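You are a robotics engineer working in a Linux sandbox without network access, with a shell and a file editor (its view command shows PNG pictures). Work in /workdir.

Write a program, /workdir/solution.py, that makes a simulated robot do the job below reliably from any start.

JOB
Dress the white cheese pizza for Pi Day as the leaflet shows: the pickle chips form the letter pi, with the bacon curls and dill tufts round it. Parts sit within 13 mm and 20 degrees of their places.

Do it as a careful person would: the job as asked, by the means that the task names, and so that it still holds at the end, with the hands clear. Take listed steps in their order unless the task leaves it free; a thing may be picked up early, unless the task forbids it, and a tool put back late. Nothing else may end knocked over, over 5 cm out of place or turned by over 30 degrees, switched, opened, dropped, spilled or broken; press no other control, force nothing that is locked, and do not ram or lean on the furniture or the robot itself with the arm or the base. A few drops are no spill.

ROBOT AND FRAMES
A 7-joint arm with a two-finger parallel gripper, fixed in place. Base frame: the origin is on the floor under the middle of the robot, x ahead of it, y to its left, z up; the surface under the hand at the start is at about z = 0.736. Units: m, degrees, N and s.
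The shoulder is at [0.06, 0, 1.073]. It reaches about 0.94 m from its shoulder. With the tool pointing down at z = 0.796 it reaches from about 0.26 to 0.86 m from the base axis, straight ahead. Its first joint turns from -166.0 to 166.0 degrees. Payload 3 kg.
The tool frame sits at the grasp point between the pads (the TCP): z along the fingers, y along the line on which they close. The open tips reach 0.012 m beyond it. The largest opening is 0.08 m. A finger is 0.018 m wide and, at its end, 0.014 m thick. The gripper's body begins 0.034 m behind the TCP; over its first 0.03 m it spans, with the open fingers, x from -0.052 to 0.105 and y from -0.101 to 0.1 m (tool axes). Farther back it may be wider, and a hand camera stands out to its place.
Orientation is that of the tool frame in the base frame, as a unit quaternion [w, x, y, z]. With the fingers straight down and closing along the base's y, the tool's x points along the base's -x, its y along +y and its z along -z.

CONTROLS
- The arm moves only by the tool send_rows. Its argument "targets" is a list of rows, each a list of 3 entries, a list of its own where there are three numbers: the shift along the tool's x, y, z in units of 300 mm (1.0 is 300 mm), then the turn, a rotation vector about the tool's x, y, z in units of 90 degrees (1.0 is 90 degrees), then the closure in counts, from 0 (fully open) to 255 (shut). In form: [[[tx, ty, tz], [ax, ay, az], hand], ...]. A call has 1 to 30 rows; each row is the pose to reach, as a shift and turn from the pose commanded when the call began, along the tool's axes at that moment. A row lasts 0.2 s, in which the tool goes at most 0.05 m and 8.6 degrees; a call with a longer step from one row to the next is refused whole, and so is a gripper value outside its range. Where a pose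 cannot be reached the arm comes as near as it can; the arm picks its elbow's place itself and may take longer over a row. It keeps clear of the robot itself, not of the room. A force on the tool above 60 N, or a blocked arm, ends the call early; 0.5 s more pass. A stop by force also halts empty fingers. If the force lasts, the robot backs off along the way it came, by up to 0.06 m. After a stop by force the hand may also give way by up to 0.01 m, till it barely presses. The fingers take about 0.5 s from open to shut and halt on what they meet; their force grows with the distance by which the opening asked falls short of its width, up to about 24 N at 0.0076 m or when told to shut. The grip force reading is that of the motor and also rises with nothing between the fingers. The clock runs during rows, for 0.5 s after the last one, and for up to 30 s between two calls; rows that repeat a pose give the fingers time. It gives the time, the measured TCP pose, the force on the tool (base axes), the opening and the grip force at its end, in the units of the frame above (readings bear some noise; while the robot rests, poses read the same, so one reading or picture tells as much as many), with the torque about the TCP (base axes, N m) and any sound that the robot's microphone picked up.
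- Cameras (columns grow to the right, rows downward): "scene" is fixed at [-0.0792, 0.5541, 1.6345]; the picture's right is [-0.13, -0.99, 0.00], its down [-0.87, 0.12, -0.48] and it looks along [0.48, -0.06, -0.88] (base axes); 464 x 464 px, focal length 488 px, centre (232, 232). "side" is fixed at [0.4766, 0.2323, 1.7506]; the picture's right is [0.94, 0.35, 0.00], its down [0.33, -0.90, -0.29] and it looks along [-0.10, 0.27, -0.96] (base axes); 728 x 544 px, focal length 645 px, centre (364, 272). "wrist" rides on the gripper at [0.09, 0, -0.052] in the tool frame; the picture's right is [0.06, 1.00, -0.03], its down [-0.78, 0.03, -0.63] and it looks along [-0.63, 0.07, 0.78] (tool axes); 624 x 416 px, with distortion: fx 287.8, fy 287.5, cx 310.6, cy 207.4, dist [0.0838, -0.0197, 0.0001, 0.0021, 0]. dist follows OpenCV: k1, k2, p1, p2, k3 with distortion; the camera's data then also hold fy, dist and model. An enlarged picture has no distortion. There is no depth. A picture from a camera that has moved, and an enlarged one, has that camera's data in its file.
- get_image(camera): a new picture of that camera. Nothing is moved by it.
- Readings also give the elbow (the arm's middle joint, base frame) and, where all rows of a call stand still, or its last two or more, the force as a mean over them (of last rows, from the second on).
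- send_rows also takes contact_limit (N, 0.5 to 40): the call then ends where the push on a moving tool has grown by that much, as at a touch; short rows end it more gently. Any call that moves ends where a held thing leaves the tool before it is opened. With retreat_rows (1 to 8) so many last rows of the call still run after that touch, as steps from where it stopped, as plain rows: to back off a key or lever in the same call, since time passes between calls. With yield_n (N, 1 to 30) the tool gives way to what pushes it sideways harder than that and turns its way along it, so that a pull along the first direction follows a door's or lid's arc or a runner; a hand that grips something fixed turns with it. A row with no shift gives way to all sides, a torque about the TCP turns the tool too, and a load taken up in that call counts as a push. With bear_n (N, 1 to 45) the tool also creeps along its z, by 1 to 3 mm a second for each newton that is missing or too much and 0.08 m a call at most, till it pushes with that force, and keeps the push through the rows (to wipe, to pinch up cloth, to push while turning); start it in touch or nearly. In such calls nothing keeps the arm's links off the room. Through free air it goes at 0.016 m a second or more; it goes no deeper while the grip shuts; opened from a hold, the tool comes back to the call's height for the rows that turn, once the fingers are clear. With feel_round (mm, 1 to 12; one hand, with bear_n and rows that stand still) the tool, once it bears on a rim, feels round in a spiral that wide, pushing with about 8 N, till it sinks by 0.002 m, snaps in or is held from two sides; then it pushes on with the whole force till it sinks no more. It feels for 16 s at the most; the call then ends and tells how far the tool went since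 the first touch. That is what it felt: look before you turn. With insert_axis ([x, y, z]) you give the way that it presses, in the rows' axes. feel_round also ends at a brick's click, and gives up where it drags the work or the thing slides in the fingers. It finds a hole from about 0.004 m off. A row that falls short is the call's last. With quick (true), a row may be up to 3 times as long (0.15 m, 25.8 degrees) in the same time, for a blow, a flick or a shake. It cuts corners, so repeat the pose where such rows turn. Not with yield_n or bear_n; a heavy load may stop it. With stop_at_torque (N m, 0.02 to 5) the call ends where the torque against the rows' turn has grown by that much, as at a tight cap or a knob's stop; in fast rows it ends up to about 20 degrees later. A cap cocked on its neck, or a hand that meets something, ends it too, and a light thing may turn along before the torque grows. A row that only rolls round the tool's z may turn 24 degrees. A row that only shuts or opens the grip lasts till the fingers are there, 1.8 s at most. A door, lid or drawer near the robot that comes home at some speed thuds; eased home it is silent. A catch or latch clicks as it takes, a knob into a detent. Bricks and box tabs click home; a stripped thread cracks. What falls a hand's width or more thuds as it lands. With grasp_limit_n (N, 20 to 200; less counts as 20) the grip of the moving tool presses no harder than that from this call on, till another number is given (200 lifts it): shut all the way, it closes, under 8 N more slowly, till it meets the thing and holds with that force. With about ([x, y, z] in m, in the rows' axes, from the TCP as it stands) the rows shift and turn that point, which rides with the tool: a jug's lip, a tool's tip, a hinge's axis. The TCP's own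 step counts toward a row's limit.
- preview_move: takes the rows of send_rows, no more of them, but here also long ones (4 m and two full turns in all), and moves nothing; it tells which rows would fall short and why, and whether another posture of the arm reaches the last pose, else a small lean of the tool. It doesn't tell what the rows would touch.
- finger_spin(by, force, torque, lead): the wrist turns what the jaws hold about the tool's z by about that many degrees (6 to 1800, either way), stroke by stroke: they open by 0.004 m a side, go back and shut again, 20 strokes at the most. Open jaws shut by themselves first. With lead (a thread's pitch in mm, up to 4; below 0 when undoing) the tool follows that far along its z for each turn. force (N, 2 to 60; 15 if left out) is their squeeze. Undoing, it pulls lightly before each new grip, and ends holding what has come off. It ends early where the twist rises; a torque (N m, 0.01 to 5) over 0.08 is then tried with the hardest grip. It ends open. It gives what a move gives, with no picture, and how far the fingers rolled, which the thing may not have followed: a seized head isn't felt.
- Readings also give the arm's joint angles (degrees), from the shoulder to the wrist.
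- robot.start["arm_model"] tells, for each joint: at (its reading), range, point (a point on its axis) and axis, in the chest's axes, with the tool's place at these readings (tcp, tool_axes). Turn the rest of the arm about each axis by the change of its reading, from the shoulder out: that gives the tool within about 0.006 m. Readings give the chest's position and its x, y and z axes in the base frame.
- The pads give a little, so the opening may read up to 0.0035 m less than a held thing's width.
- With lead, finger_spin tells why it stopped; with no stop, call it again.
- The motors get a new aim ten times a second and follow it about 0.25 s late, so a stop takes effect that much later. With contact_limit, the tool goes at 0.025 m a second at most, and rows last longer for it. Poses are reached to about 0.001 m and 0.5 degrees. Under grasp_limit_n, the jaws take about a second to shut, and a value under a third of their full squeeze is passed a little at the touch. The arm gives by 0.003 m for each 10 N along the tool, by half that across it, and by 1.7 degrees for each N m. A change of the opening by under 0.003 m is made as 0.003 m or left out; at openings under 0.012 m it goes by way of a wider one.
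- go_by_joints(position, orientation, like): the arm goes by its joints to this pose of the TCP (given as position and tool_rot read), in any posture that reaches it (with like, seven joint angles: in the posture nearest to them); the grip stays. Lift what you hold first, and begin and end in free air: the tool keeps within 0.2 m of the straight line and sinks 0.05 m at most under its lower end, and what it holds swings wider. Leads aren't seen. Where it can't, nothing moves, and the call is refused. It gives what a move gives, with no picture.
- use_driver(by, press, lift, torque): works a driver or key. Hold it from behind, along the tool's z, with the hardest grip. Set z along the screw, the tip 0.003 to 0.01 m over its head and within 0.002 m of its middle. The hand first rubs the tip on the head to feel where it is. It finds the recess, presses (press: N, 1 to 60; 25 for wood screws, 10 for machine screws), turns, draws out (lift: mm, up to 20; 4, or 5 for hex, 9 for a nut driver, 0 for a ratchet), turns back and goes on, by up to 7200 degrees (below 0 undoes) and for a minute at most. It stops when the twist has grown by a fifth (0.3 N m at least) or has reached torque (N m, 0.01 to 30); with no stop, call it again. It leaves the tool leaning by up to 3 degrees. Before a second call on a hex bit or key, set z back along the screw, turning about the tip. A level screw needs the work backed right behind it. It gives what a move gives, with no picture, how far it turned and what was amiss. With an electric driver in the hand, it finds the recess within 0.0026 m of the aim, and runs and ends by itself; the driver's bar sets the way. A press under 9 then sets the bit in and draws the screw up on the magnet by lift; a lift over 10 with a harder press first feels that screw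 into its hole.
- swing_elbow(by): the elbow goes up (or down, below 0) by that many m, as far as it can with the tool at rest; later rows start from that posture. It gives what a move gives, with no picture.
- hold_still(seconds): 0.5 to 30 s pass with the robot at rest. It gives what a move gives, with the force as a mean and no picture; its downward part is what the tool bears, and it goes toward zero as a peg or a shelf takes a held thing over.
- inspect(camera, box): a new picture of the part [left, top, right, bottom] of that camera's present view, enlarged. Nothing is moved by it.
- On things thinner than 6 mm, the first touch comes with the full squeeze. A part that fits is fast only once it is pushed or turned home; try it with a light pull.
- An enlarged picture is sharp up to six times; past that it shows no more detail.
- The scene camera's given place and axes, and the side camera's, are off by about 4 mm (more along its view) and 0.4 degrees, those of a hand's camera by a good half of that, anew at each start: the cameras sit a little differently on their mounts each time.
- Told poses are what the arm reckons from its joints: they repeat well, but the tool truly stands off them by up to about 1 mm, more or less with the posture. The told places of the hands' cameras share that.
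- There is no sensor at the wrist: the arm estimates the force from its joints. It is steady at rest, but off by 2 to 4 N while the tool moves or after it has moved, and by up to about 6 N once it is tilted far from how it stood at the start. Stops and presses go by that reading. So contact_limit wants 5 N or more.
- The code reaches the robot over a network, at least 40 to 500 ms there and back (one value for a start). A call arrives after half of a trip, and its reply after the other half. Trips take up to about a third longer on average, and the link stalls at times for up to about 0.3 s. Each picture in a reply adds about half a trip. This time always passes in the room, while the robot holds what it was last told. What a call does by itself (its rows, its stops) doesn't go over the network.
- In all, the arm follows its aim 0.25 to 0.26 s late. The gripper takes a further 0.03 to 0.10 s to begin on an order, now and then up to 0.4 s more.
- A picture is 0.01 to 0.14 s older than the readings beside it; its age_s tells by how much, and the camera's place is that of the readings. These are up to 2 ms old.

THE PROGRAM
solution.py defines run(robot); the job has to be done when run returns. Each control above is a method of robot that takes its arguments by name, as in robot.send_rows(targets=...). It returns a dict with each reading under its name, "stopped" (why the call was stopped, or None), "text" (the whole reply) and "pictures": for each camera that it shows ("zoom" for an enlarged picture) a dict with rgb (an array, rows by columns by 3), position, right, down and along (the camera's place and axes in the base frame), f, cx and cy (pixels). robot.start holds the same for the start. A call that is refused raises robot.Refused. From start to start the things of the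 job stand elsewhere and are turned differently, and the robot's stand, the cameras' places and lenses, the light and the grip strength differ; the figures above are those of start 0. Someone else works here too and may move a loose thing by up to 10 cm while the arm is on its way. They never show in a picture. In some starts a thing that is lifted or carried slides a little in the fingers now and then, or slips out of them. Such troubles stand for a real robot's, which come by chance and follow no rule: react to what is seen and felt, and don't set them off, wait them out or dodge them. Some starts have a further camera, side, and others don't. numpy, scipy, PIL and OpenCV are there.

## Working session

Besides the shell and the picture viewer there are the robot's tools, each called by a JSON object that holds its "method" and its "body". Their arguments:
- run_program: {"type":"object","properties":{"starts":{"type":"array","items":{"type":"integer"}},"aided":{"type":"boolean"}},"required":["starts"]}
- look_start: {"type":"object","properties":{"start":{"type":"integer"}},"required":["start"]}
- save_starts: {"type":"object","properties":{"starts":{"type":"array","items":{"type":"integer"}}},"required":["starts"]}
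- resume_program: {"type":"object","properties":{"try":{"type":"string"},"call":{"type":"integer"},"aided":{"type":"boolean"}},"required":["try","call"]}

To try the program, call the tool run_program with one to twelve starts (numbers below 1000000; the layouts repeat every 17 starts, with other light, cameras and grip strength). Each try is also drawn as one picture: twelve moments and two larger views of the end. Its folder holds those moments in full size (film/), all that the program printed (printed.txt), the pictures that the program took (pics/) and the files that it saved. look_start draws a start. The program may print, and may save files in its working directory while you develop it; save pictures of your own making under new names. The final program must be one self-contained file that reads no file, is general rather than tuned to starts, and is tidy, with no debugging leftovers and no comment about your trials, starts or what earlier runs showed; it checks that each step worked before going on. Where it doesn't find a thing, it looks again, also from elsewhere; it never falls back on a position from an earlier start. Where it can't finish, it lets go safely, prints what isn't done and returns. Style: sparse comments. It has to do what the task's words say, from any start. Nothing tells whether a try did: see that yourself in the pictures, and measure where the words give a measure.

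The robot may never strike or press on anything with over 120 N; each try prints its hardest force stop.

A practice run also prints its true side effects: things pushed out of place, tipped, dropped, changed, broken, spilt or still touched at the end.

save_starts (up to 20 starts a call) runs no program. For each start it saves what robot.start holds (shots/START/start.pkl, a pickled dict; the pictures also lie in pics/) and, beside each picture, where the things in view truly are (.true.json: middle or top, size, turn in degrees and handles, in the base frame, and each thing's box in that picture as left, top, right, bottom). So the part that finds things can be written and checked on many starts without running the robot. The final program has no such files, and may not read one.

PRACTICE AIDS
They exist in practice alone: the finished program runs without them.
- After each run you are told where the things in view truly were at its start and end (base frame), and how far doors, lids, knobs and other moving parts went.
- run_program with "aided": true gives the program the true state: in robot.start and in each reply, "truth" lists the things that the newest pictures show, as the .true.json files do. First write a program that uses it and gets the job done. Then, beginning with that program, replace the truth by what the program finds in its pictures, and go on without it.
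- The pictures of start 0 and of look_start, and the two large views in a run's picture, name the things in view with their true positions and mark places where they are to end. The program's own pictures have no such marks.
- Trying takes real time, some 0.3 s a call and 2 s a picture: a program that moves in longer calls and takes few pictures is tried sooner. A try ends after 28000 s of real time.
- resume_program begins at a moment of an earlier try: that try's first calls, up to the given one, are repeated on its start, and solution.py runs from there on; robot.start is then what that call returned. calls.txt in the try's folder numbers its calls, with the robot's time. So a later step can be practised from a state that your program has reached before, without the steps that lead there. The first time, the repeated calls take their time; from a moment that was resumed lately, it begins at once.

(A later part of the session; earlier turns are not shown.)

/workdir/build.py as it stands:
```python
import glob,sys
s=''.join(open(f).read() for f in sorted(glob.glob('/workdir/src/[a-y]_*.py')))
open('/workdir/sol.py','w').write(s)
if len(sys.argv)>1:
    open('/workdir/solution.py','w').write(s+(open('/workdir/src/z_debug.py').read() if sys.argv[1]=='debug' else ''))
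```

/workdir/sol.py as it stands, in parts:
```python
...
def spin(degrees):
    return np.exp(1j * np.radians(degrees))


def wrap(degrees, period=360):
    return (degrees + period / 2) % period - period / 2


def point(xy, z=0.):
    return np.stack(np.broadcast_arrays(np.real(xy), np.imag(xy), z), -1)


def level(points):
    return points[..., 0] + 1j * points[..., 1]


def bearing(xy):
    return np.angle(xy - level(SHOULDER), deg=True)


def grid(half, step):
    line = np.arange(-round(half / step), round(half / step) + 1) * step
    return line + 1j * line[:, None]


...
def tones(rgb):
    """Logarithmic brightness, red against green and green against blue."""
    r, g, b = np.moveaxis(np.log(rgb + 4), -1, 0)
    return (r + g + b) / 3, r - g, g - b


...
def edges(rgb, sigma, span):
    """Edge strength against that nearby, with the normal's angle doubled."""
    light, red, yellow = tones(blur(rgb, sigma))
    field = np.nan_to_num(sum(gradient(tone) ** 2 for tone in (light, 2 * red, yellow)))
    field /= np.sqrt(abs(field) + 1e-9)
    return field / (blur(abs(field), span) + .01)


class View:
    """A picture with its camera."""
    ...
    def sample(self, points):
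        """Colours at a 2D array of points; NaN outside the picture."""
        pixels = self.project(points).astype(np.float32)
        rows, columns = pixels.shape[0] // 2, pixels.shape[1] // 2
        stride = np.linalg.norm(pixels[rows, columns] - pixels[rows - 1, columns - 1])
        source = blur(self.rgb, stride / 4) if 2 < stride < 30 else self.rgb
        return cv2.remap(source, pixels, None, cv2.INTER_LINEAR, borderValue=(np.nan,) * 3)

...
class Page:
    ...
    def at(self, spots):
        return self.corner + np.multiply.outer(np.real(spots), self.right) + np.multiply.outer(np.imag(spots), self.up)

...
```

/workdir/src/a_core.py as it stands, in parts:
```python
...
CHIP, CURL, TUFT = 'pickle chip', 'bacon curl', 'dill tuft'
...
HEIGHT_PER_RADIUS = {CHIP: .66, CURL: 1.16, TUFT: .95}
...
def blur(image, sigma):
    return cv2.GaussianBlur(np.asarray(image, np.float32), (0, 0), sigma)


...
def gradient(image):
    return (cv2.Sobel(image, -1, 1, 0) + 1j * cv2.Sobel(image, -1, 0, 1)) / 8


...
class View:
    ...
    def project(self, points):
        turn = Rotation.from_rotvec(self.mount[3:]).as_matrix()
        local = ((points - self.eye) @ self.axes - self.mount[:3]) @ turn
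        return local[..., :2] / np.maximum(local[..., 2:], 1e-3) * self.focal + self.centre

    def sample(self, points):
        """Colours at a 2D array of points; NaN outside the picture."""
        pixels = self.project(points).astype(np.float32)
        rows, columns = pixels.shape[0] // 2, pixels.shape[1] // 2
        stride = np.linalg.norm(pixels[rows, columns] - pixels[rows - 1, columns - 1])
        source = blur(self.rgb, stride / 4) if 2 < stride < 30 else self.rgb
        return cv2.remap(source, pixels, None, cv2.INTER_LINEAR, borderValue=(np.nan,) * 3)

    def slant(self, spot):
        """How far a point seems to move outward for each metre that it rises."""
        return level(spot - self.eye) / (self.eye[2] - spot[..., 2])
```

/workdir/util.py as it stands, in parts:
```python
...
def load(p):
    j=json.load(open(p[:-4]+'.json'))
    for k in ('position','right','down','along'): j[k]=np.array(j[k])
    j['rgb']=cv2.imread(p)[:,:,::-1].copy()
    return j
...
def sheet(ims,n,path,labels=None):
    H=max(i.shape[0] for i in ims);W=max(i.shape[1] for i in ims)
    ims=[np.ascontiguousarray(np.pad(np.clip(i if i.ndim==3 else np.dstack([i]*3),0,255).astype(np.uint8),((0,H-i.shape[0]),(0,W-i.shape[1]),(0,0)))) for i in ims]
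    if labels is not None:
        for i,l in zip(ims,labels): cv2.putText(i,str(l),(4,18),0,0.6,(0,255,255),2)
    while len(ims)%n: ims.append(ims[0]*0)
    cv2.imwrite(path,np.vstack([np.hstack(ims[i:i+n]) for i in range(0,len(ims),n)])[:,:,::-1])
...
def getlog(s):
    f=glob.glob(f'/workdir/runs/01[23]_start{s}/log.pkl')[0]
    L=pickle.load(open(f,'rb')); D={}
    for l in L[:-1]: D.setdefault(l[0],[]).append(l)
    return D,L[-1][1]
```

View /workdir/v/a.png

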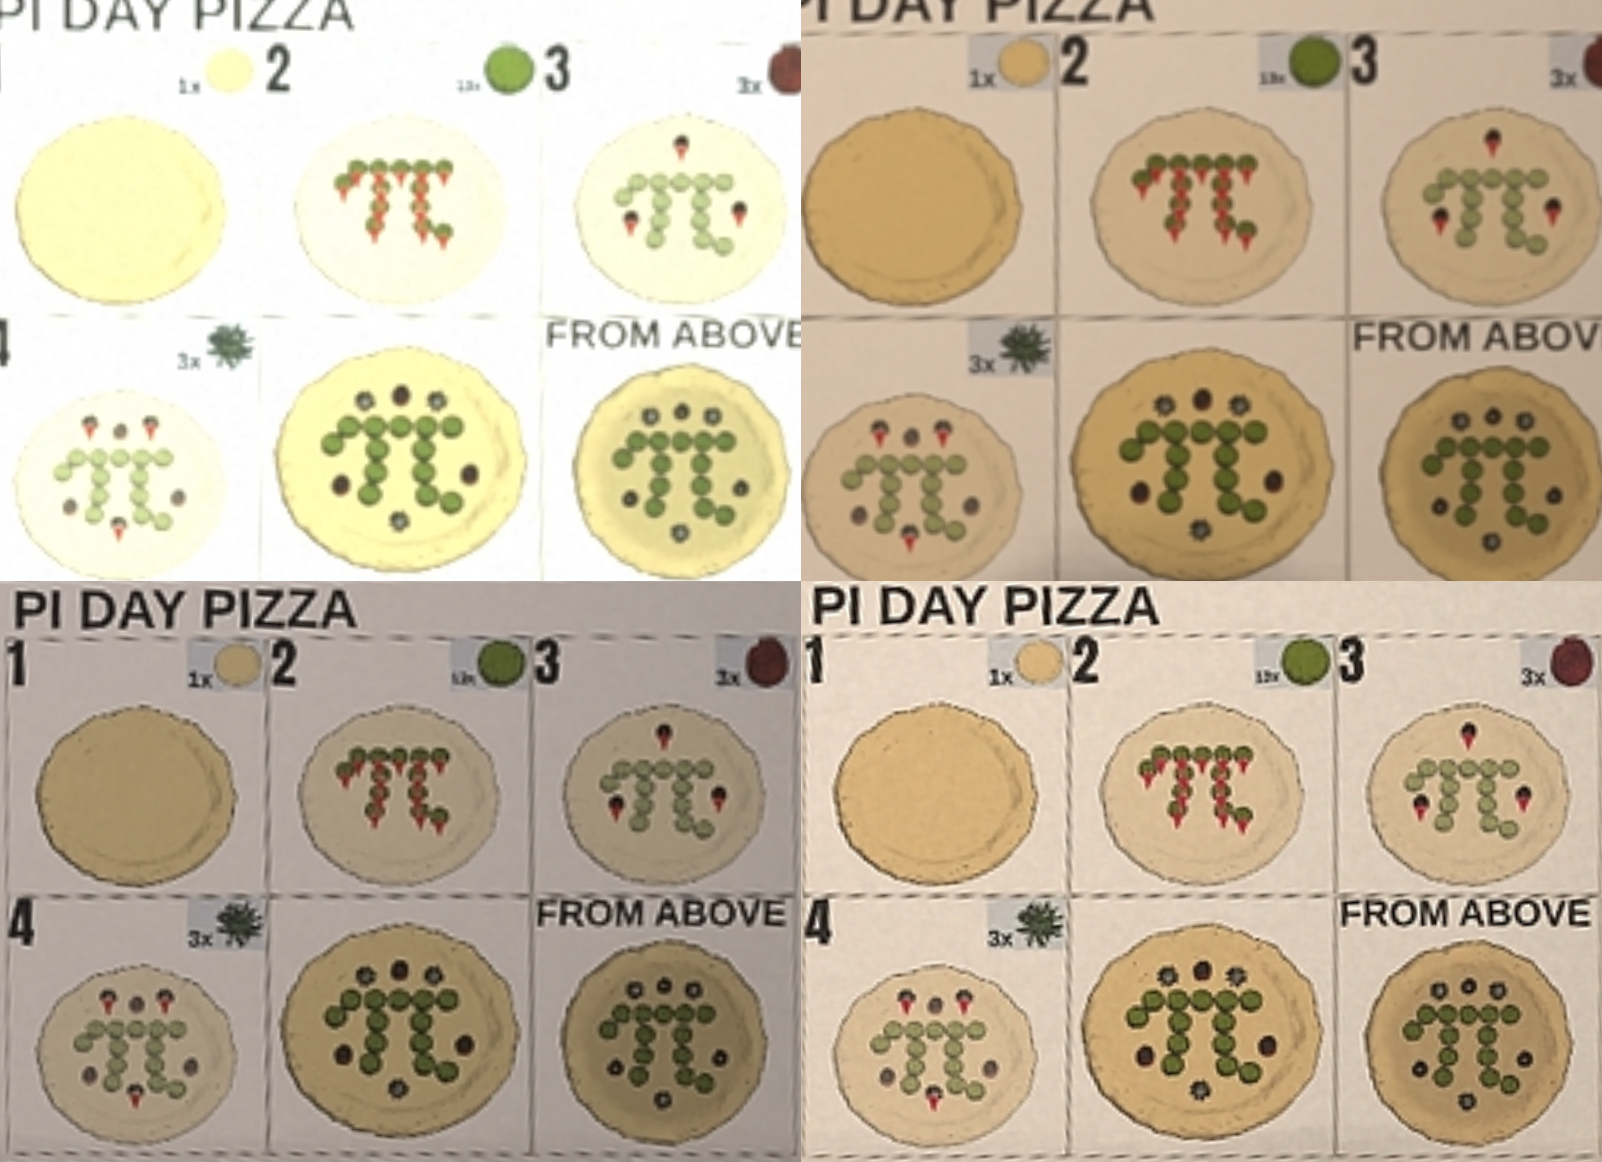

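```bash
cd /workdir && cat > t2.py <<'E'
import util,time,numpy as np
from sol import *
np.set_printoptions(precision=2,suppress=True,linewidth=200)
def col(v,xy,z,r0,r1):
    g=grid(r1,.0005); im=v.sample(point(xy+g,z)); return np.nanmean(im[(abs(g)>=r0)&(abs(g)<=r1)],0)
print('   white(lit) white(shadow) | rel: chip lit, shadow | curl lit, shadow | tuft lit, shadow | cheese lit, shadow | table')
for s in range(17,33):
    D,info=util.getlog(s); t=info['truth'];zb=info['zb']
    c=complex(*t[1]['centre'][:2]); f=lambda x:np.array(tones(x-2))[1:]
    wl=col(View(D['farp'][0][1]),c,zb,.024,.028); ws=col(View(D['hoverp'][1][1]),c,zb,.024,.028)
    out=[f(col(View(D['farp'][0][1]),c,zb+.009,0,.01)),f(col(View(D['hoverp'][1][1]),c,zb+.009,0,.01))]
    for l in (D['down'][0],D['down'][-1]):
        x=level(l[4]); out+=[f(col(View(D['farb'][0][1]),x,zb+.007,0,.007)),f(col(View(l[1]),x,zb+.007,0,.007))]
    P=level(info['P'])
    out+=[f(col(View(D['overz'][0][1]),P,zb+.02,0,.06)),f(col(View(D['near'][1][1]),P,zb+.02,0,.02)),f(col(View(D['over'][0][1]),P-(.15-.25j)*spin(bearing(P)),zb,0,.02))]
    print(s,int(wl[1]),f(wl),int(ws[1]),f(ws),'|',*[o-f(wl) for o in out])
E
python t2.py
```

```text
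   white(lit) white(shadow) | rel: chip lit, shadow | curl lit, shadow | tuft lit, shadow | cheese lit, shadow | table
17 165 [0.03 0.1 ] 26 [0.05 0.2 ] | [0.06 0.43] [0.12 0.72] [0.39 0.21] [0.78 0.36] [-0.08  0.1 ] [-0.34  0.42] [0.12 0.32] [0.18 0.46] [0.17 0.46]
18 183 [-0.01  0.12] 45 [0.02 0.17] | [0.   0.65] [0.03 1.26] [0.51 0.21] [0.73 0.31] [-0.31  0.4 ] [-0.24  0.44] [0.05 0.23] [0.11 0.33] [0.31 0.72]
19 254 [0. 0.] 93 [-0.02  0.16] | [0.   0.67] [0.09 1.02] [0.56 0.72] [0.6  0.86] [-0.21  0.28] [-0.24  0.37] [0.03 0.37] [0.13 0.55] [0.13 0.77]
20 164 [-0.02  0.12] 38 [0.02 0.2 ] | [0.02 0.87] [0.09 2.08] [0.67 0.57] [0.71 0.57] [-0.27  0.4 ] [-0.44  0.68] [0.11 0.32] [0.2  0.49] [0.43 0.5 ]
21 161 [0.07 0.05] 52 [0.1  0.11] | [-0.01  0.74] [0.03 1.81] [0.64 0.6 ] [0.59 0.67] [-0.34  0.54] [-0.12  0.26] [0.09 0.25] [0.17 0.44] [0.28 0.73]
22 197 [0.07 0.1 ] 46 [0.11 0.17] | [0.07 0.6 ] [0.13 1.03] [0.58 0.37] [0.71 0.45] [-0.19  0.29] [-0.12  0.3 ] [0.1  0.25] [0.15 0.35] [0.08 0.18]
23 175 [0.01 0.12] 36 [0.04 0.22] | [0.04 0.61] [0.1  1.49] [0.69 0.34] [0.81 0.32] [-0.32  0.43] [-0.25  0.47] [0.08 0.32] [0.14 0.53] [0.01 0.12]
24 202 [-0.05  0.2 ] 48 [-0.02  0.25] | [0.05 0.43] [0.11 1.08] [0.71 0.67] [0.81 0.67] [-0.24  0.4 ] [-0.38  0.66] [0.09 0.3 ] [0.13 0.46] [0.33 0.22]
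25 195 [0.01 0.07] 45 [0.05 0.15] | [0.02 0.4 ] [0.11 1.71] [0.5  0.43] [0.74 0.47] [-0.25  0.4 ] [-0.22  0.49] [0.1  0.19] [0.18 0.29] [0.06 0.16]
26 185 [0.05 0.07] 42 [0.09 0.15] | [0.05 0.45] [0.15 1.61] [0.81 0.68] [0.99 0.67] [-0.18  0.3 ] [-0.05  0.16] [0.08 0.37] [0.13 0.59] [0.03 0.16]
27 183 [0.03 0.2 ] 46 [0.06 0.25] | [-0.04  0.61] [0.   1.68] [0.74 0.62] [0.81 0.55] [-0.27  0.39] [-0.35  0.56] [0.07 0.29] [0.14 0.44] [0.24 0.57]
28 180 [-0.04  0.11] 36 [0.01 0.21] | [-0.02  0.44] [0.03 1.19] [0.76 0.15] [1.01 0.18] [-0.07  0.13] [-0.03  0.12] [0.08 0.29] [0.14 0.4 ] [0.33 0.36]
29 156 [0.06 0.04] 36 [0.1  0.11] | [0.01 0.46] [0.08 1.05] [0.61 0.23] [0.72 0.19] [-0.28  0.44] [-0.3   0.54] [0.08 0.32] [0.15 0.46] [0.33 0.11]
30 180 [-0.02  0.05] 39 [-0.01  0.13] | [0.03 0.36] [0.09 1.03] [0.6  0.68] [0.73 0.64] [-0.27  0.3 ] [-0.27  0.46] [0.14 0.26] [0.17 0.34] [0.04 0.09]
31 211 [0.04 0.11] 47 [0.06 0.21] | [-0.03  0.57] [0.03 1.24] [0.8  0.19] [0.75 0.21] [-0.2  0.3] [-0.32  0.53] [0.13 0.31] [0.21 0.48] [0.01 0.05]
32 200 [-0.06  0.07] 45 [-0.04  0.14] | [0.05 0.25] [0.15 1.09] [0.47 0.38] [0.72 0.57] [-0.18  0.27] [-0.37  0.59] [0.12 0.18] [0.17 0.28] [0.01 0.05]
```

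```bash
cd /workdir && cat > t3.py <<'E'
import util,time,numpy as np
from sol import *
ims=[]
for s in (17,19,23,28,32):
    D,info=util.getlog(s); t=info['truth'];zb=info['zb']
    L=[(D['farp'][0][1],t[1]['centre'],.009),(D['farp'][0][1],t[12]['centre'],.009),(D['cal'][2][1],t[6]['centre'],.009),(D['hoverp'][0][1],t[0]['centre'],.009),(D['hoverp'][2][1],t[4]['centre'],.009)]
    L+=[(D[k][i][1],D[k][i][4],.013) for i in (0,-1) for k in ('down','hoverb')]
    a=[];b=[]
    for c,x,h in L:
        im=View(c).sample(point(complex(*x[:2])+grid(.026,.0003),zb+h))
        a.append(np.nan_to_num(np.sqrt(im/np.nanpercentile(im,98))*255)); b.append(abs(edges(im,1.5,10))*70)
    ims+=a+b
util.sheet(ims,9,'v/a.png')
E
python t3.py
```

```text
(no output)
```

View /workdir/v/a.png

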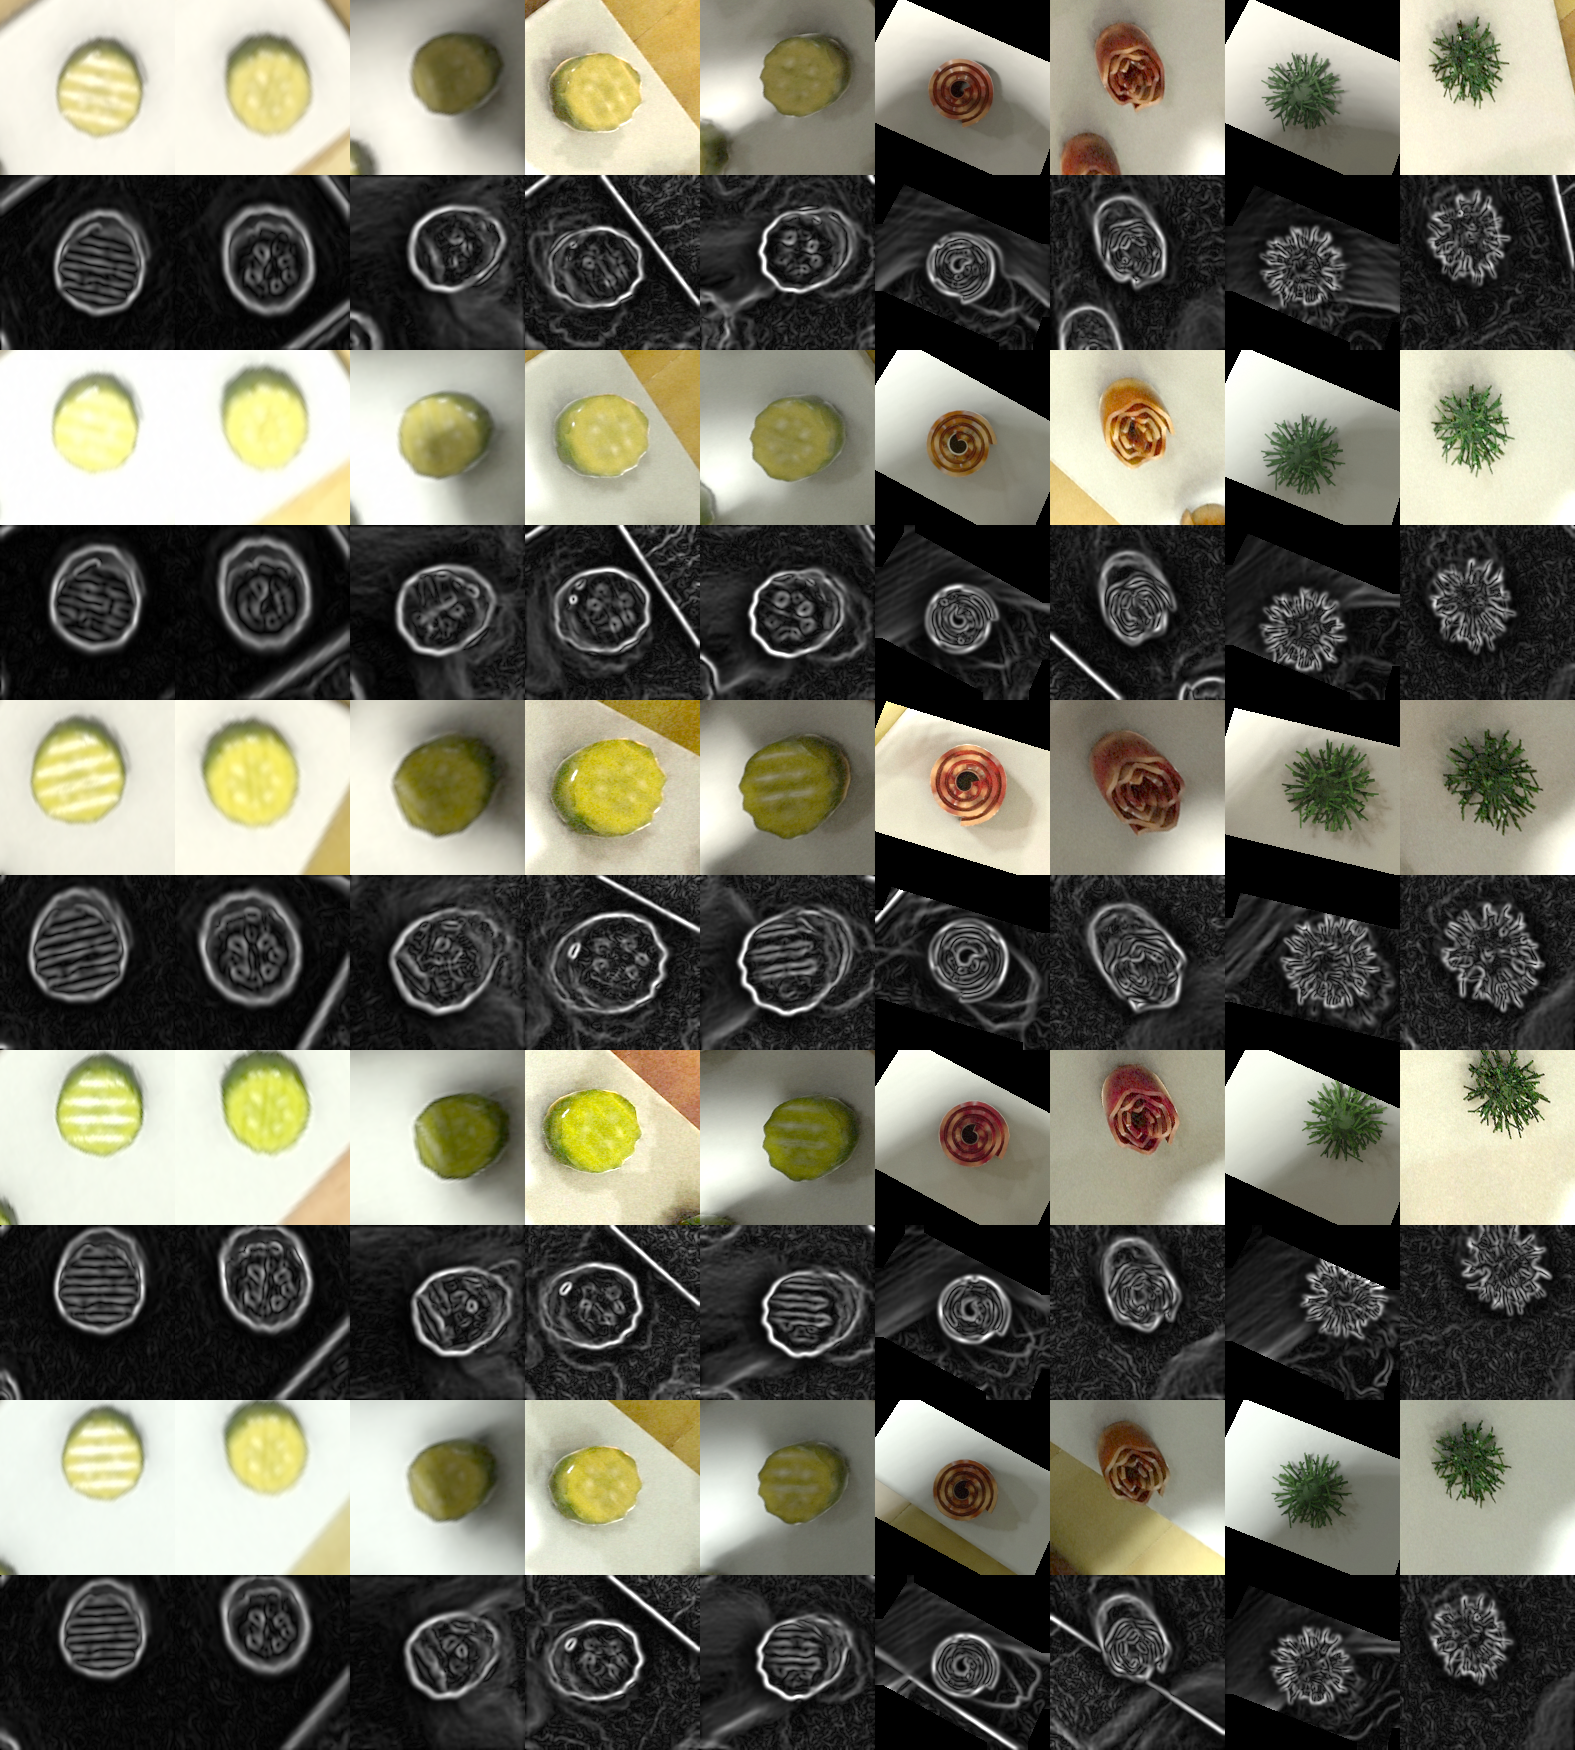

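```bash
cd /workdir && cat > src/c_parts.py <<'E'


@dataclass(eq=False)
class Part:
    """A topping, or the place for one; z is the surface under it."""
    kind: str
    xy: complex
    z: float
    radius: float
    turn: float = 0.

    @property
    def height(self):
        return self.radius * HEIGHT_PER_RADIUS[self.kind]

    @property
    def middle(self):
        return point(self.xy, self.z + self.height / 2)


CONTRAST = {CHIP: (-.5, -1, 1), CURL: (-.5, 1.5, 0), TUFT: (-1, -1, 0)}
SOFTNESS = {CHIP: .0006, CURL: .0009, TUFT: .002}
WALL = {CHIP: .7, CURL: .8, TUFT: .3}


def likeness(view, part, half, step):
    """Spots round a part, and how well its outline fits at each (up to 1)."""
    spots = part.xy + grid(half + .025, step)
    shade = np.tensordot(CONTRAST[part.kind], tones(view.sample(point(spots, part.middle[2]))), 1)
    sigma = max(SOFTNESS[part.kind] / step, 1)
    slope = np.nan_to_num(gradient(blur(shade, sigma))) * sigma
    slope /= abs(slope) + .05
    ring = grid(.025, step)
    rise = WALL[part.kind] * part.height / 2
    axis = view.slant(part.middle) * rise + 1e-9
    along = np.clip((ring / axis).real, -1, 1)
    away = ring - axis * along
    swell = np.maximum(along, 1 - 14 * abs(axis) / rise) * rise / (view.eye[2] - part.middle[2])
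    weight = np.exp(-((abs(away) - part.radius * (1 + swell)) / step) ** 2)
    kernel = weight / weight.sum() * np.exp(-1j * np.angle(away))
    return spots, fftconvolve(slope, kernel.astype(np.complex64), 'same').real


def locate(view, part, reach):
    """The part where it fits best within reach, and how well."""
    spots, fit = likeness(view, part, reach, .0003)
    fit[abs(spots - part.xy) > reach] = -1
    return replace(part, xy=spots.flat[fit.argmax()]), fit.max()


def fit_mount(sightings, parts):
    """The camera's shift and turn on its bracket, from parts sighted in several views."""
    def misses(mount):
        result = []
        for part in parts:
            spots, weights = [], []
            for view, pixel in sightings[part]:
                view.mount = mount
                spots.append(view.hit(pixel, part.middle[2]))
                weights.append(1 / (.1 + np.linalg.norm(view.eye - part.middle)))
            off = (spots - np.average(spots, weights=np.square(weights))) * weights / .001
            result += [off.real, off.imag]
        return np.concatenate(result + [mount[:3] / .003, mount[3:] / .005])

    return least_squares(misses, np.zeros(6), loss='soft_l1', x_scale=.003).x
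E
python - <<'E'
s=open('/workdir/src/a_core.py').read()
s=s.replace('''    def sample(self, points):''','''    def hit(self, pixel, z):
        """Where the ray through a pixel meets the height z."""
        eye = self.eye + self.axes @ self.mount[:3]
        ray = self.axes @ Rotation.from_rotvec(self.mount[3:]).apply(np.append((pixel - self.centre) / self.focal, 1))
        return complex(level(eye + ray * (z - eye[2]) / ray[2]))

    def sample(self, points):''')
open('/workdir/src/a_core.py','w').write(s)
E
python build.py; cat > t4.py <<'E'
import util,time,pickle,numpy as np,sol
from sol import *
np.set_printoptions(precision=2,suppress=True,linewidth=200)
M={}
for s in range(17,33):
    D,info=util.getlog(s); t=info['truth'];zb=info['zb'];t0=time.time()
    parts=[Part(CHIP,complex(*x['centre'][:2]),zb,x['size'][0]/2,x['yaw']) for x in t if x['name']==CHIP]
    V=[View(l[1]) for k in ('farp','midp','cal') for l in D[k]]
    S={p:[] for p in parts};sc=[]
    for v in V:
        q=[]
        for p in parts:
            f,c=locate(v,p,.016);q.append(c)
            if c>.55: S[p].append((v,v.project(f.middle)))
        sc.append(np.median(q))
    m=fit_mount(S,parts);M[s]=m
    E=[]
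    for v in V:
        v.mount=m
        e=[v.hit(px,p.middle[2])-p.xy for p in parts for w,px in S[p] if w is v]
        E.append(abs(np.mean(e))*1e3)
    H=[];R=[]
    for l,i in zip(D['hoverp'],(0,1,4,5)):
        v=View(l[1]);v.mount=m;f,c=locate(v,parts[i],.01);H.append((f.xy-parts[i].xy)/np.sign(v.slant(f.middle))*1e3)
        rs=np.arange(.0115,.0155,.0001);ws=np.arange(.4,1.01,.1);A=[]
        for w in ws:
            sol.WALL[CHIP]=w;A.append([locate(v,replace(f,radius=r),.002)[1] for r in rs])
        sol.WALL[CHIP]=.7;R.append(A)
    R=np.mean(R,0);i=np.unravel_index(R.argmax(),R.shape)
    print(s,m*1e3,np.array(sc),np.array(E),np.round(np.mean(H),2),np.round(np.abs(H).max(),2),'D',t[0]['size'][0],round(2e3*rs[i[1]],1),ws[i[0]].round(1),R.max().round(2),flush=True)
pickle.dump(M,open('mounts.pkl','wb'))
E
time python t4.py
```

```text
17 [-1.21  2.38 -9.71  3.59 -3.35 -4.1 ] [0.7  0.68 0.54 0.59 0.58 0.63] [1.28 1.39 1.37 2.06 1.   1.45] (1.17-0.36j) 2.12 D 0.027 26.4 0.5 0.76
18 [ 2.75 -1.78 -0.39  0.84  0.89  0.25] [0.83 0.84 0.81 0.79 0.8  0.79] [0.34 0.39 0.29 0.32 0.6  0.08] (0.04+0.06j) 0.95 D 0.026 25.6 0.6 0.85
19 [ 1.4  -1.28 -4.53 -2.73 -0.58  0.02] [0.73 0.74 0.63 0.63 0.66 0.65] [0.52 0.57 0.8  0.46 0.42 0.46] (0.2+0.33j) 1.24 D 0.027 26.2 0.5 0.83
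20 [-0.47  0.38  3.37  0.13 -1.02 -1.79] [0.83 0.85 0.83 0.84 0.81 0.81] [0.82 1.   0.61 0.66 0.59 0.81] (0.28+0.26j) 1.08 D 0.026 25.8 0.5 0.87
21 [ 1.95 -2.86 -1.9  -7.24  1.58 -0.5 ] [0.85 0.86 0.84 0.84 0.83 0.81] [0.21 0.73 0.54 0.29 0.22 0.44] (-0.05-0.27j) 0.85 D 0.025 24.6 0.6 0.89
22 [ 1.39  0.1   1.38 -0.25 -1.48  0.26] [0.77 0.78 0.72 0.73 0.72 0.71] [0.76 0.81 0.67 0.72 0.92 0.53] 0.17j 0.85 D 0.028 27.0 0.6 0.82
23 [-0.35 -2.43  4.67 -6.11  0.67  1.88] [0.78 0.8  0.81 0.79 0.79 0.77] [0.65 0.66 0.52 0.49 1.04 0.39] (-0.47-0.19j) 1.82 D 0.029 28.0 0.6 0.83
24 [ 0.67 -0.57 -1.99 -2.25 -0.57 -6.07] [0.83 0.82 0.76 0.69 0.69 0.73] [0.3  0.3  0.33 0.44 0.17 0.29] (0.37-0.18j) 0.67 D 0.027 26.8 0.5 0.82
25 [ 1.92 -0.32  1.31  1.62  0.54  4.89] [0.75 0.78 0.75 0.75 0.76 0.76] [0.46 0.47 0.53 0.66 0.53 0.3 ] (-0.23-0.03j) 0.9 D 0.026 25.0 0.5 0.87
26 [ 0.04  0.46  2.26 -0.81 -0.53  1.69] [0.83 0.84 0.83 0.82 0.82 0.82] [0.57 0.58 0.3  0.76 0.53 0.55] (-0.52-0.19j) 1.24 D 0.025 24.4 0.6 0.88
27 [-1.26 -1.44 -4.81  1.27  2.2  -0.23] [0.84 0.84 0.74 0.75 0.77 0.76] [0.81 0.87 0.73 0.79 0.76 0.71] (0.52-0.03j) 1.27 D 0.028 27.6 0.6 0.84
28 [ 1.86  1.42 -2.69 -1.76  1.83  0.22] [0.8  0.79 0.72 0.72 0.75 0.75] [0.78 0.6  0.84 0.44 0.96 0.52] (0.33+0.16j) 0.67 D 0.027 26.2 0.5 0.86
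29 [ 1.29 -0.41  0.17 -0.62  0.37  4.78] [0.77 0.78 0.72 0.68 0.69 0.7 ] [0.82 1.42 0.81 1.2  1.51 0.92] (-0.26+0.22j) 2.12 D 0.026 24.8 0.6 0.8
30 [-2.99 -1.53  1.61 -0.67  4.29 -6.01] [0.74 0.76 0.68 0.66 0.66 0.66] [0.72 0.7  0.24 1.11 0.82 0.59] (0.22+0.57j) 0.95 D 0.029 28.2 0.5 0.78
31 [ 1.85 -3.14  4.41  0.19  2.28 -2.84] [0.84 0.84 0.81 0.81 0.8  0.79] [0.96 0.82 1.11 0.96 0.62 0.76] (-0.36-0.1j) 0.9 D 0.026 24.4 0.7 0.83
32 [-0.09 -0.8  -4.13 -6.6   6.11  2.28] [0.79 0.81 0.73 0.69 0.73 0.74] [0.12 0.17 0.34 0.03 0.27 0.29] (0.4-0.11j) 0.9 D 0.025 24.6 0.6 0.84
real	1m38.106s
user	1m36.550s
sys	0m1.727s
```

```bash
cd /workdir && python - <<'E'
s=open('/workdir/src/c_parts.py').read()
a=s.index("    ring = grid(.025, step)");b=s.index("def locate")
s=s[:a]+'''    normals = spin(np.arange(360))
    rise = WALL[part.kind] * part.height / 2
    shift = rise * view.slant(point(part.xy + part.radius * normals, part.middle[2]))
    outline = (part.radius * normals + shift * np.sign((shift / normals).real)) / step
    size = round(.025 / step)
    kernel = np.zeros((2 * size + 1,) * 2, np.complex64)
    np.add.at(kernel, tuple(np.rint([outline.imag, outline.real]).astype(int) + size), normals.conj() / 360)
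    return spots, fftconvolve(slope, kernel, 'same').real


'''+s[b:]
s=s.replace("WALL = {CHIP: .7,","WALL = {CHIP: .55,")
s+='''

def ridge_power(light, spots):
    """Strength of a chip's ridges for each degree of turn; spots are in radii."""
    inside = (abs(spots) < .85) & np.isfinite(light)
    detail = np.nan_to_num(light - blur(light, .12 / abs(spots[0, 1] - spots[0, 0])))
    detail = (detail * (1 - (abs(spots) / .85) ** 4))[inside]
    across = np.multiply.outer(spin(-np.arange(180)), spots[inside]).real
    return abs(np.exp(2j * np.pi * RIDGES_PER_RADIUS * across) @ detail) ** 2 / (detail @ detail * inside.sum() + 1e-9)
'''
s=s.replace("WALL = {","RIDGES_PER_RADIUS = 3\nWALL = {")
open('/workdir/src/c_parts.py','w').write(s)
E
python build.py; cat > t5.py <<'E'
import util,time,pickle,numpy as np,sol
from sol import *
np.set_printoptions(precision=2,suppress=True,linewidth=200)
M=pickle.load(open('mounts.pkl','rb'));C=[]
g=grid(1,.04)
for s in range(17,33):
    D,info=util.getlog(s); t=info['truth'];zb=info['zb']
    parts=[Part(CHIP,complex(*x['centre'][:2]),zb,x['size'][0]/2-.0003,x['yaw']) for x in t if x['name']==CHIP]
    V=[(k,View(l[1])) for k in ('farp','midp','cal','hoverp') for l in D[k]]
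    for i,p in enumerate(parts):
        c=[]
        for j,(k,v) in enumerate(V):
            v.mount=M[s]
            if k=='hoverp' and (0,1,4,5)[j-6]!=i: continue
            f,q=locate(v,p,.003)
            if q>.5: c.append((k,v.sample(point(f.xy+g*p.radius,zb+p.height*.9))))
        C.append((s,p.turn,c))
pickle.dump(C,open('chips.pkl','wb'))
E
python t5.py; cat > t6.py <<'E'
import util,time,pickle,numpy as np,sol
from sol import *
np.set_printoptions(precision=2,suppress=True,linewidth=200)
C=pickle.load(open('chips.pkl','rb'));g=grid(1,.04)
fs=np.arange(1.5,7,.15);P=np.zeros((3,len(fs)));A=[]
for s,y,c in C:
    for k,im in c:
        if np.isnan(im).any(): continue
        for ch in range(3):
            l=np.log(im[...,ch]+4);d=(l-blur(l,3))*np.clip(1-(abs(g)/.85)**4,0,1)
            P[ch]+=[abs((d*np.exp(2j*np.pi*f*(g*spin(-y)).real)).sum())**2/(d*d).sum() for f in fs]
        if k=='hoverp': A.append(cv2.warpAffine(im/im[15:36,15:36].mean((0,1)),cv2.getRotationMatrix2D((25,25),y,1),(51,51)))
print(fs);print(P/1e3)
util.sheet([cv2.resize((a-1)*500+128,(153,153)) for a in [np.mean(A,0)]+A[:29]],10,'v/a.png')
for name,fn in (('G',lambda im:np.log(im[...,1]+4)),('RG',lambda im:np.log(im[...,1]+im[...,0]+8)),('B',lambda im:np.log(im[...,2]+4)),('G-B',lambda im:tones(im)[2]),('lin',lambda im:im[...,1]-im[...,2])):
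    E={}
    for s,y,c in C:
        pw=[(k,ridge_power(fn(im),g)) for k,im in c]
        for key in (('farp',),('midp',),('cal',),('hoverp',),('farp','midp','cal')):
            q=[p for k,p in pw if k in key]
            if q: E.setdefault(key,[]).append(abs(wrap(np.sum(q,0).argmax()-y,180)))
    print(name,{k:(round(np.mean(np.array(e)<6),3),np.median(e)) for k,e in E.items()})
E
python t6.py | sed 's/np.float64//g'
```

```text
[1.5  1.65 1.8  1.95 2.1  2.25 2.4  2.55 2.7  2.85 3.   3.15 3.3  3.45 3.6  3.75 3.9  4.05 4.2  4.35 4.5  4.65 4.8  4.95 5.1  5.25 5.4  5.55 5.7  5.85 6.   6.15 6.3  6.45 6.6  6.75 6.9 ]
[[14.29 17.74 27.78 46.3  66.88 78.42 75.77 63.67 50.12 38.66 28.46 18.98 11.66  7.56  5.79  5.19  6.38 11.01 19.33 29.16 36.91 39.64 36.38 28.53 19.04 10.88  5.56  2.89  1.82  1.4   1.17  1.04
   1.03  1.2   1.54  1.98  2.33]
 [12.55 16.37 27.9  47.98 69.85 82.71 81.02 68.53 53.11 39.54 28.3  18.93 12.06  8.16  6.34  5.69  6.94 11.87 21.06 32.35 41.72 45.41 41.96 32.9  21.82 12.29  6.13  3.13  1.98  1.54  1.3   1.16
   1.16  1.35  1.71  2.15  2.51]
 [25.25 27.39 32.4  46.38 67.84 86.69 91.97 80.78 59.85 39.09 24.41 15.93 11.1   7.95  5.84  4.75  5.18  8.5  16.05 27.15 38.1  43.86 41.5  32.29 20.62 10.9   5.06  2.5   1.65  1.35  1.19  1.13
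   1.15  1.27  1.52  1.9   2.26]]
G {('farp',): ((0.332), (40.0)), ('midp',): ((0.312), (43.0)), ('cal',): ((0.332), (43.0)), ('hoverp',): ((0.375), (43.5)), ('farp', 'midp', 'cal'): ((0.341), (42.0))}
RG {('farp',): ((0.341), (40.0)), ('midp',): ((0.332), (41.0)), ('cal',): ((0.337), (43.0)), ('hoverp',): ((0.344), (44.0)), ('farp', 'midp', 'cal'): ((0.332), (43.0))}
B {('farp',): ((0.346), (34.5)), ('midp',): ((0.433), (34.0)), ('cal',): ((0.26), (43.0)), ('hoverp',): ((0.469), (18.0)), ('farp', 'midp', 'cal'): ((0.341), (41.0))}
G-B {('farp',): ((0.317), (30.0)), ('midp',): ((0.394), (31.5)), ('cal',): ((0.269), (41.0)), ('hoverp',): ((0.562), (3.5)), ('farp', 'midp', 'cal'): ((0.37), (35.0))}
lin {('farp',): ((0.125), (38.0)), ('midp',): ((0.202), (49.5)), ('cal',): ((0.37), (13.0)), ('hoverp',): ((0.391), (15.5)), ('farp', 'midp', 'cal'): ((0.322), (18.5))}
```

View /workdir/v/a.png

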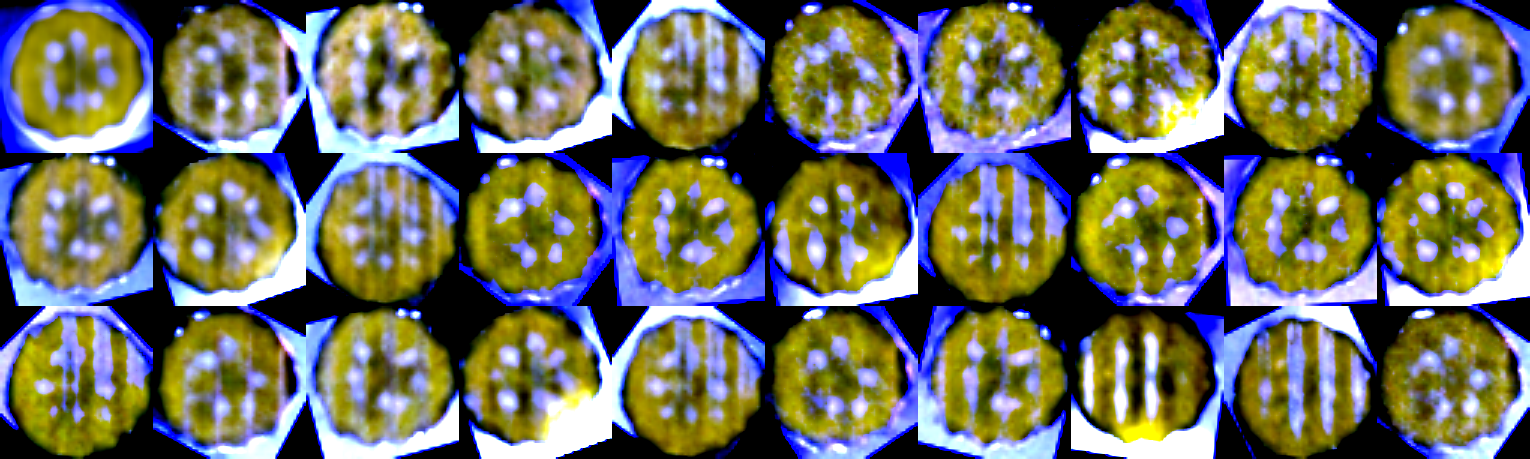

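```bash
cd /workdir && cat > t6.py <<'E'
import util,time,pickle,numpy as np,sol
from sol import *
C=pickle.load(open('chips.pkl','rb'));g=grid(1,.04)
for R in (.75,.85):
  ins=abs(g)<R
  K={f:np.exp(2j*np.pi*f*np.multiply.outer(spin(-np.arange(180)),g[ins]).real).astype(np.complex64) for f in (2.3,4.6)}
  def power(l,f):
    d=np.nan_to_num(l-blur(l,.3/f/.04)); d=(d*(1-(abs(g)/R)**4))[ins].astype(np.float32)
    p=abs(K[f]@d)**2; return p/(np.median(p)+1e-9)
  for name,fn in (('G',lambda im:np.log(im[...,1]+4)),('sum',lambda im:np.log(im.sum(2)+8)),('B',lambda im:np.log(im[...,2]+4))):
   PW=[[(k,power(fn(im),2.3),power(fn(im),4.6)) for k,im in c] for s,y,c in C]
   for mode,cmb in (('f1',lambda a,b:a),('f2',lambda a,b:b),('sum',lambda a,b:a+b),('prod',lambda a,b:np.sqrt(a*b))):
    E={}
    for (s,y,c),pw in zip(C,PW):
        for key in (('midp',),('cal',),('hoverp',),('farp','midp','cal')):
            q=[cmb(a,b) for k,a,b in pw if k in key]
            if q: E.setdefault(key,[]).append(abs(wrap(np.sum(q,0).argmax()-y,180)))
    print(R,name,mode,[(round(np.mean(np.array(e)<6),3)) for k,e in E.items()])
E
python t6.py | sed 's/np.float64//g'
```

```text
0.75 G f1 [(0.303), (0.62), (0.438), (0.62)]
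0.75 G f2 [(0.899), (0.938), (0.766), (1.0)]
0.75 G sum [(0.995), (0.962), (0.875), (1.0)]
0.75 G prod [(0.942), (0.952), (0.859), (1.0)]
0.75 sum f1 [(0.279), (0.553), (0.562), (0.572)]
0.75 sum f2 [(0.889), (0.947), (0.641), (1.0)]
0.75 sum sum [(0.995), (0.962), (0.734), (1.0)]
0.75 sum prod [(0.918), (0.947), (0.734), (1.0)]
0.75 B f1 [(0.279), (0.534), (0.656), (0.553)]
0.75 B f2 [(0.918), (0.933), (0.578), (1.0)]
0.75 B sum [(1.0), (0.947), (0.734), (1.0)]
0.75 B prod [(0.885), (0.923), (0.734), (0.995)]
0.85 G f1 [(0.312), (0.75), (0.656), (0.702)]
0.85 G f2 [(0.938), (0.952), (0.812), (1.0)]
0.85 G sum [(0.995), (0.966), (0.891), (1.0)]
0.85 G prod [(0.976), (0.966), (0.859), (1.0)]
0.85 sum f1 [(0.274), (0.663), (0.656), (0.615)]
0.85 sum f2 [(0.918), (0.962), (0.672), (1.0)]
0.85 sum sum [(1.0), (0.966), (0.812), (1.0)]
0.85 sum prod [(0.952), (0.957), (0.766), (1.0)]
0.85 B f1 [(0.269), (0.611), (0.719), (0.63)]
0.85 B f2 [(0.928), (0.957), (0.656), (1.0)]
0.85 B sum [(1.0), (0.957), (0.766), (1.0)]
0.85 B prod [(0.899), (0.923), (0.75), (0.995)]
```

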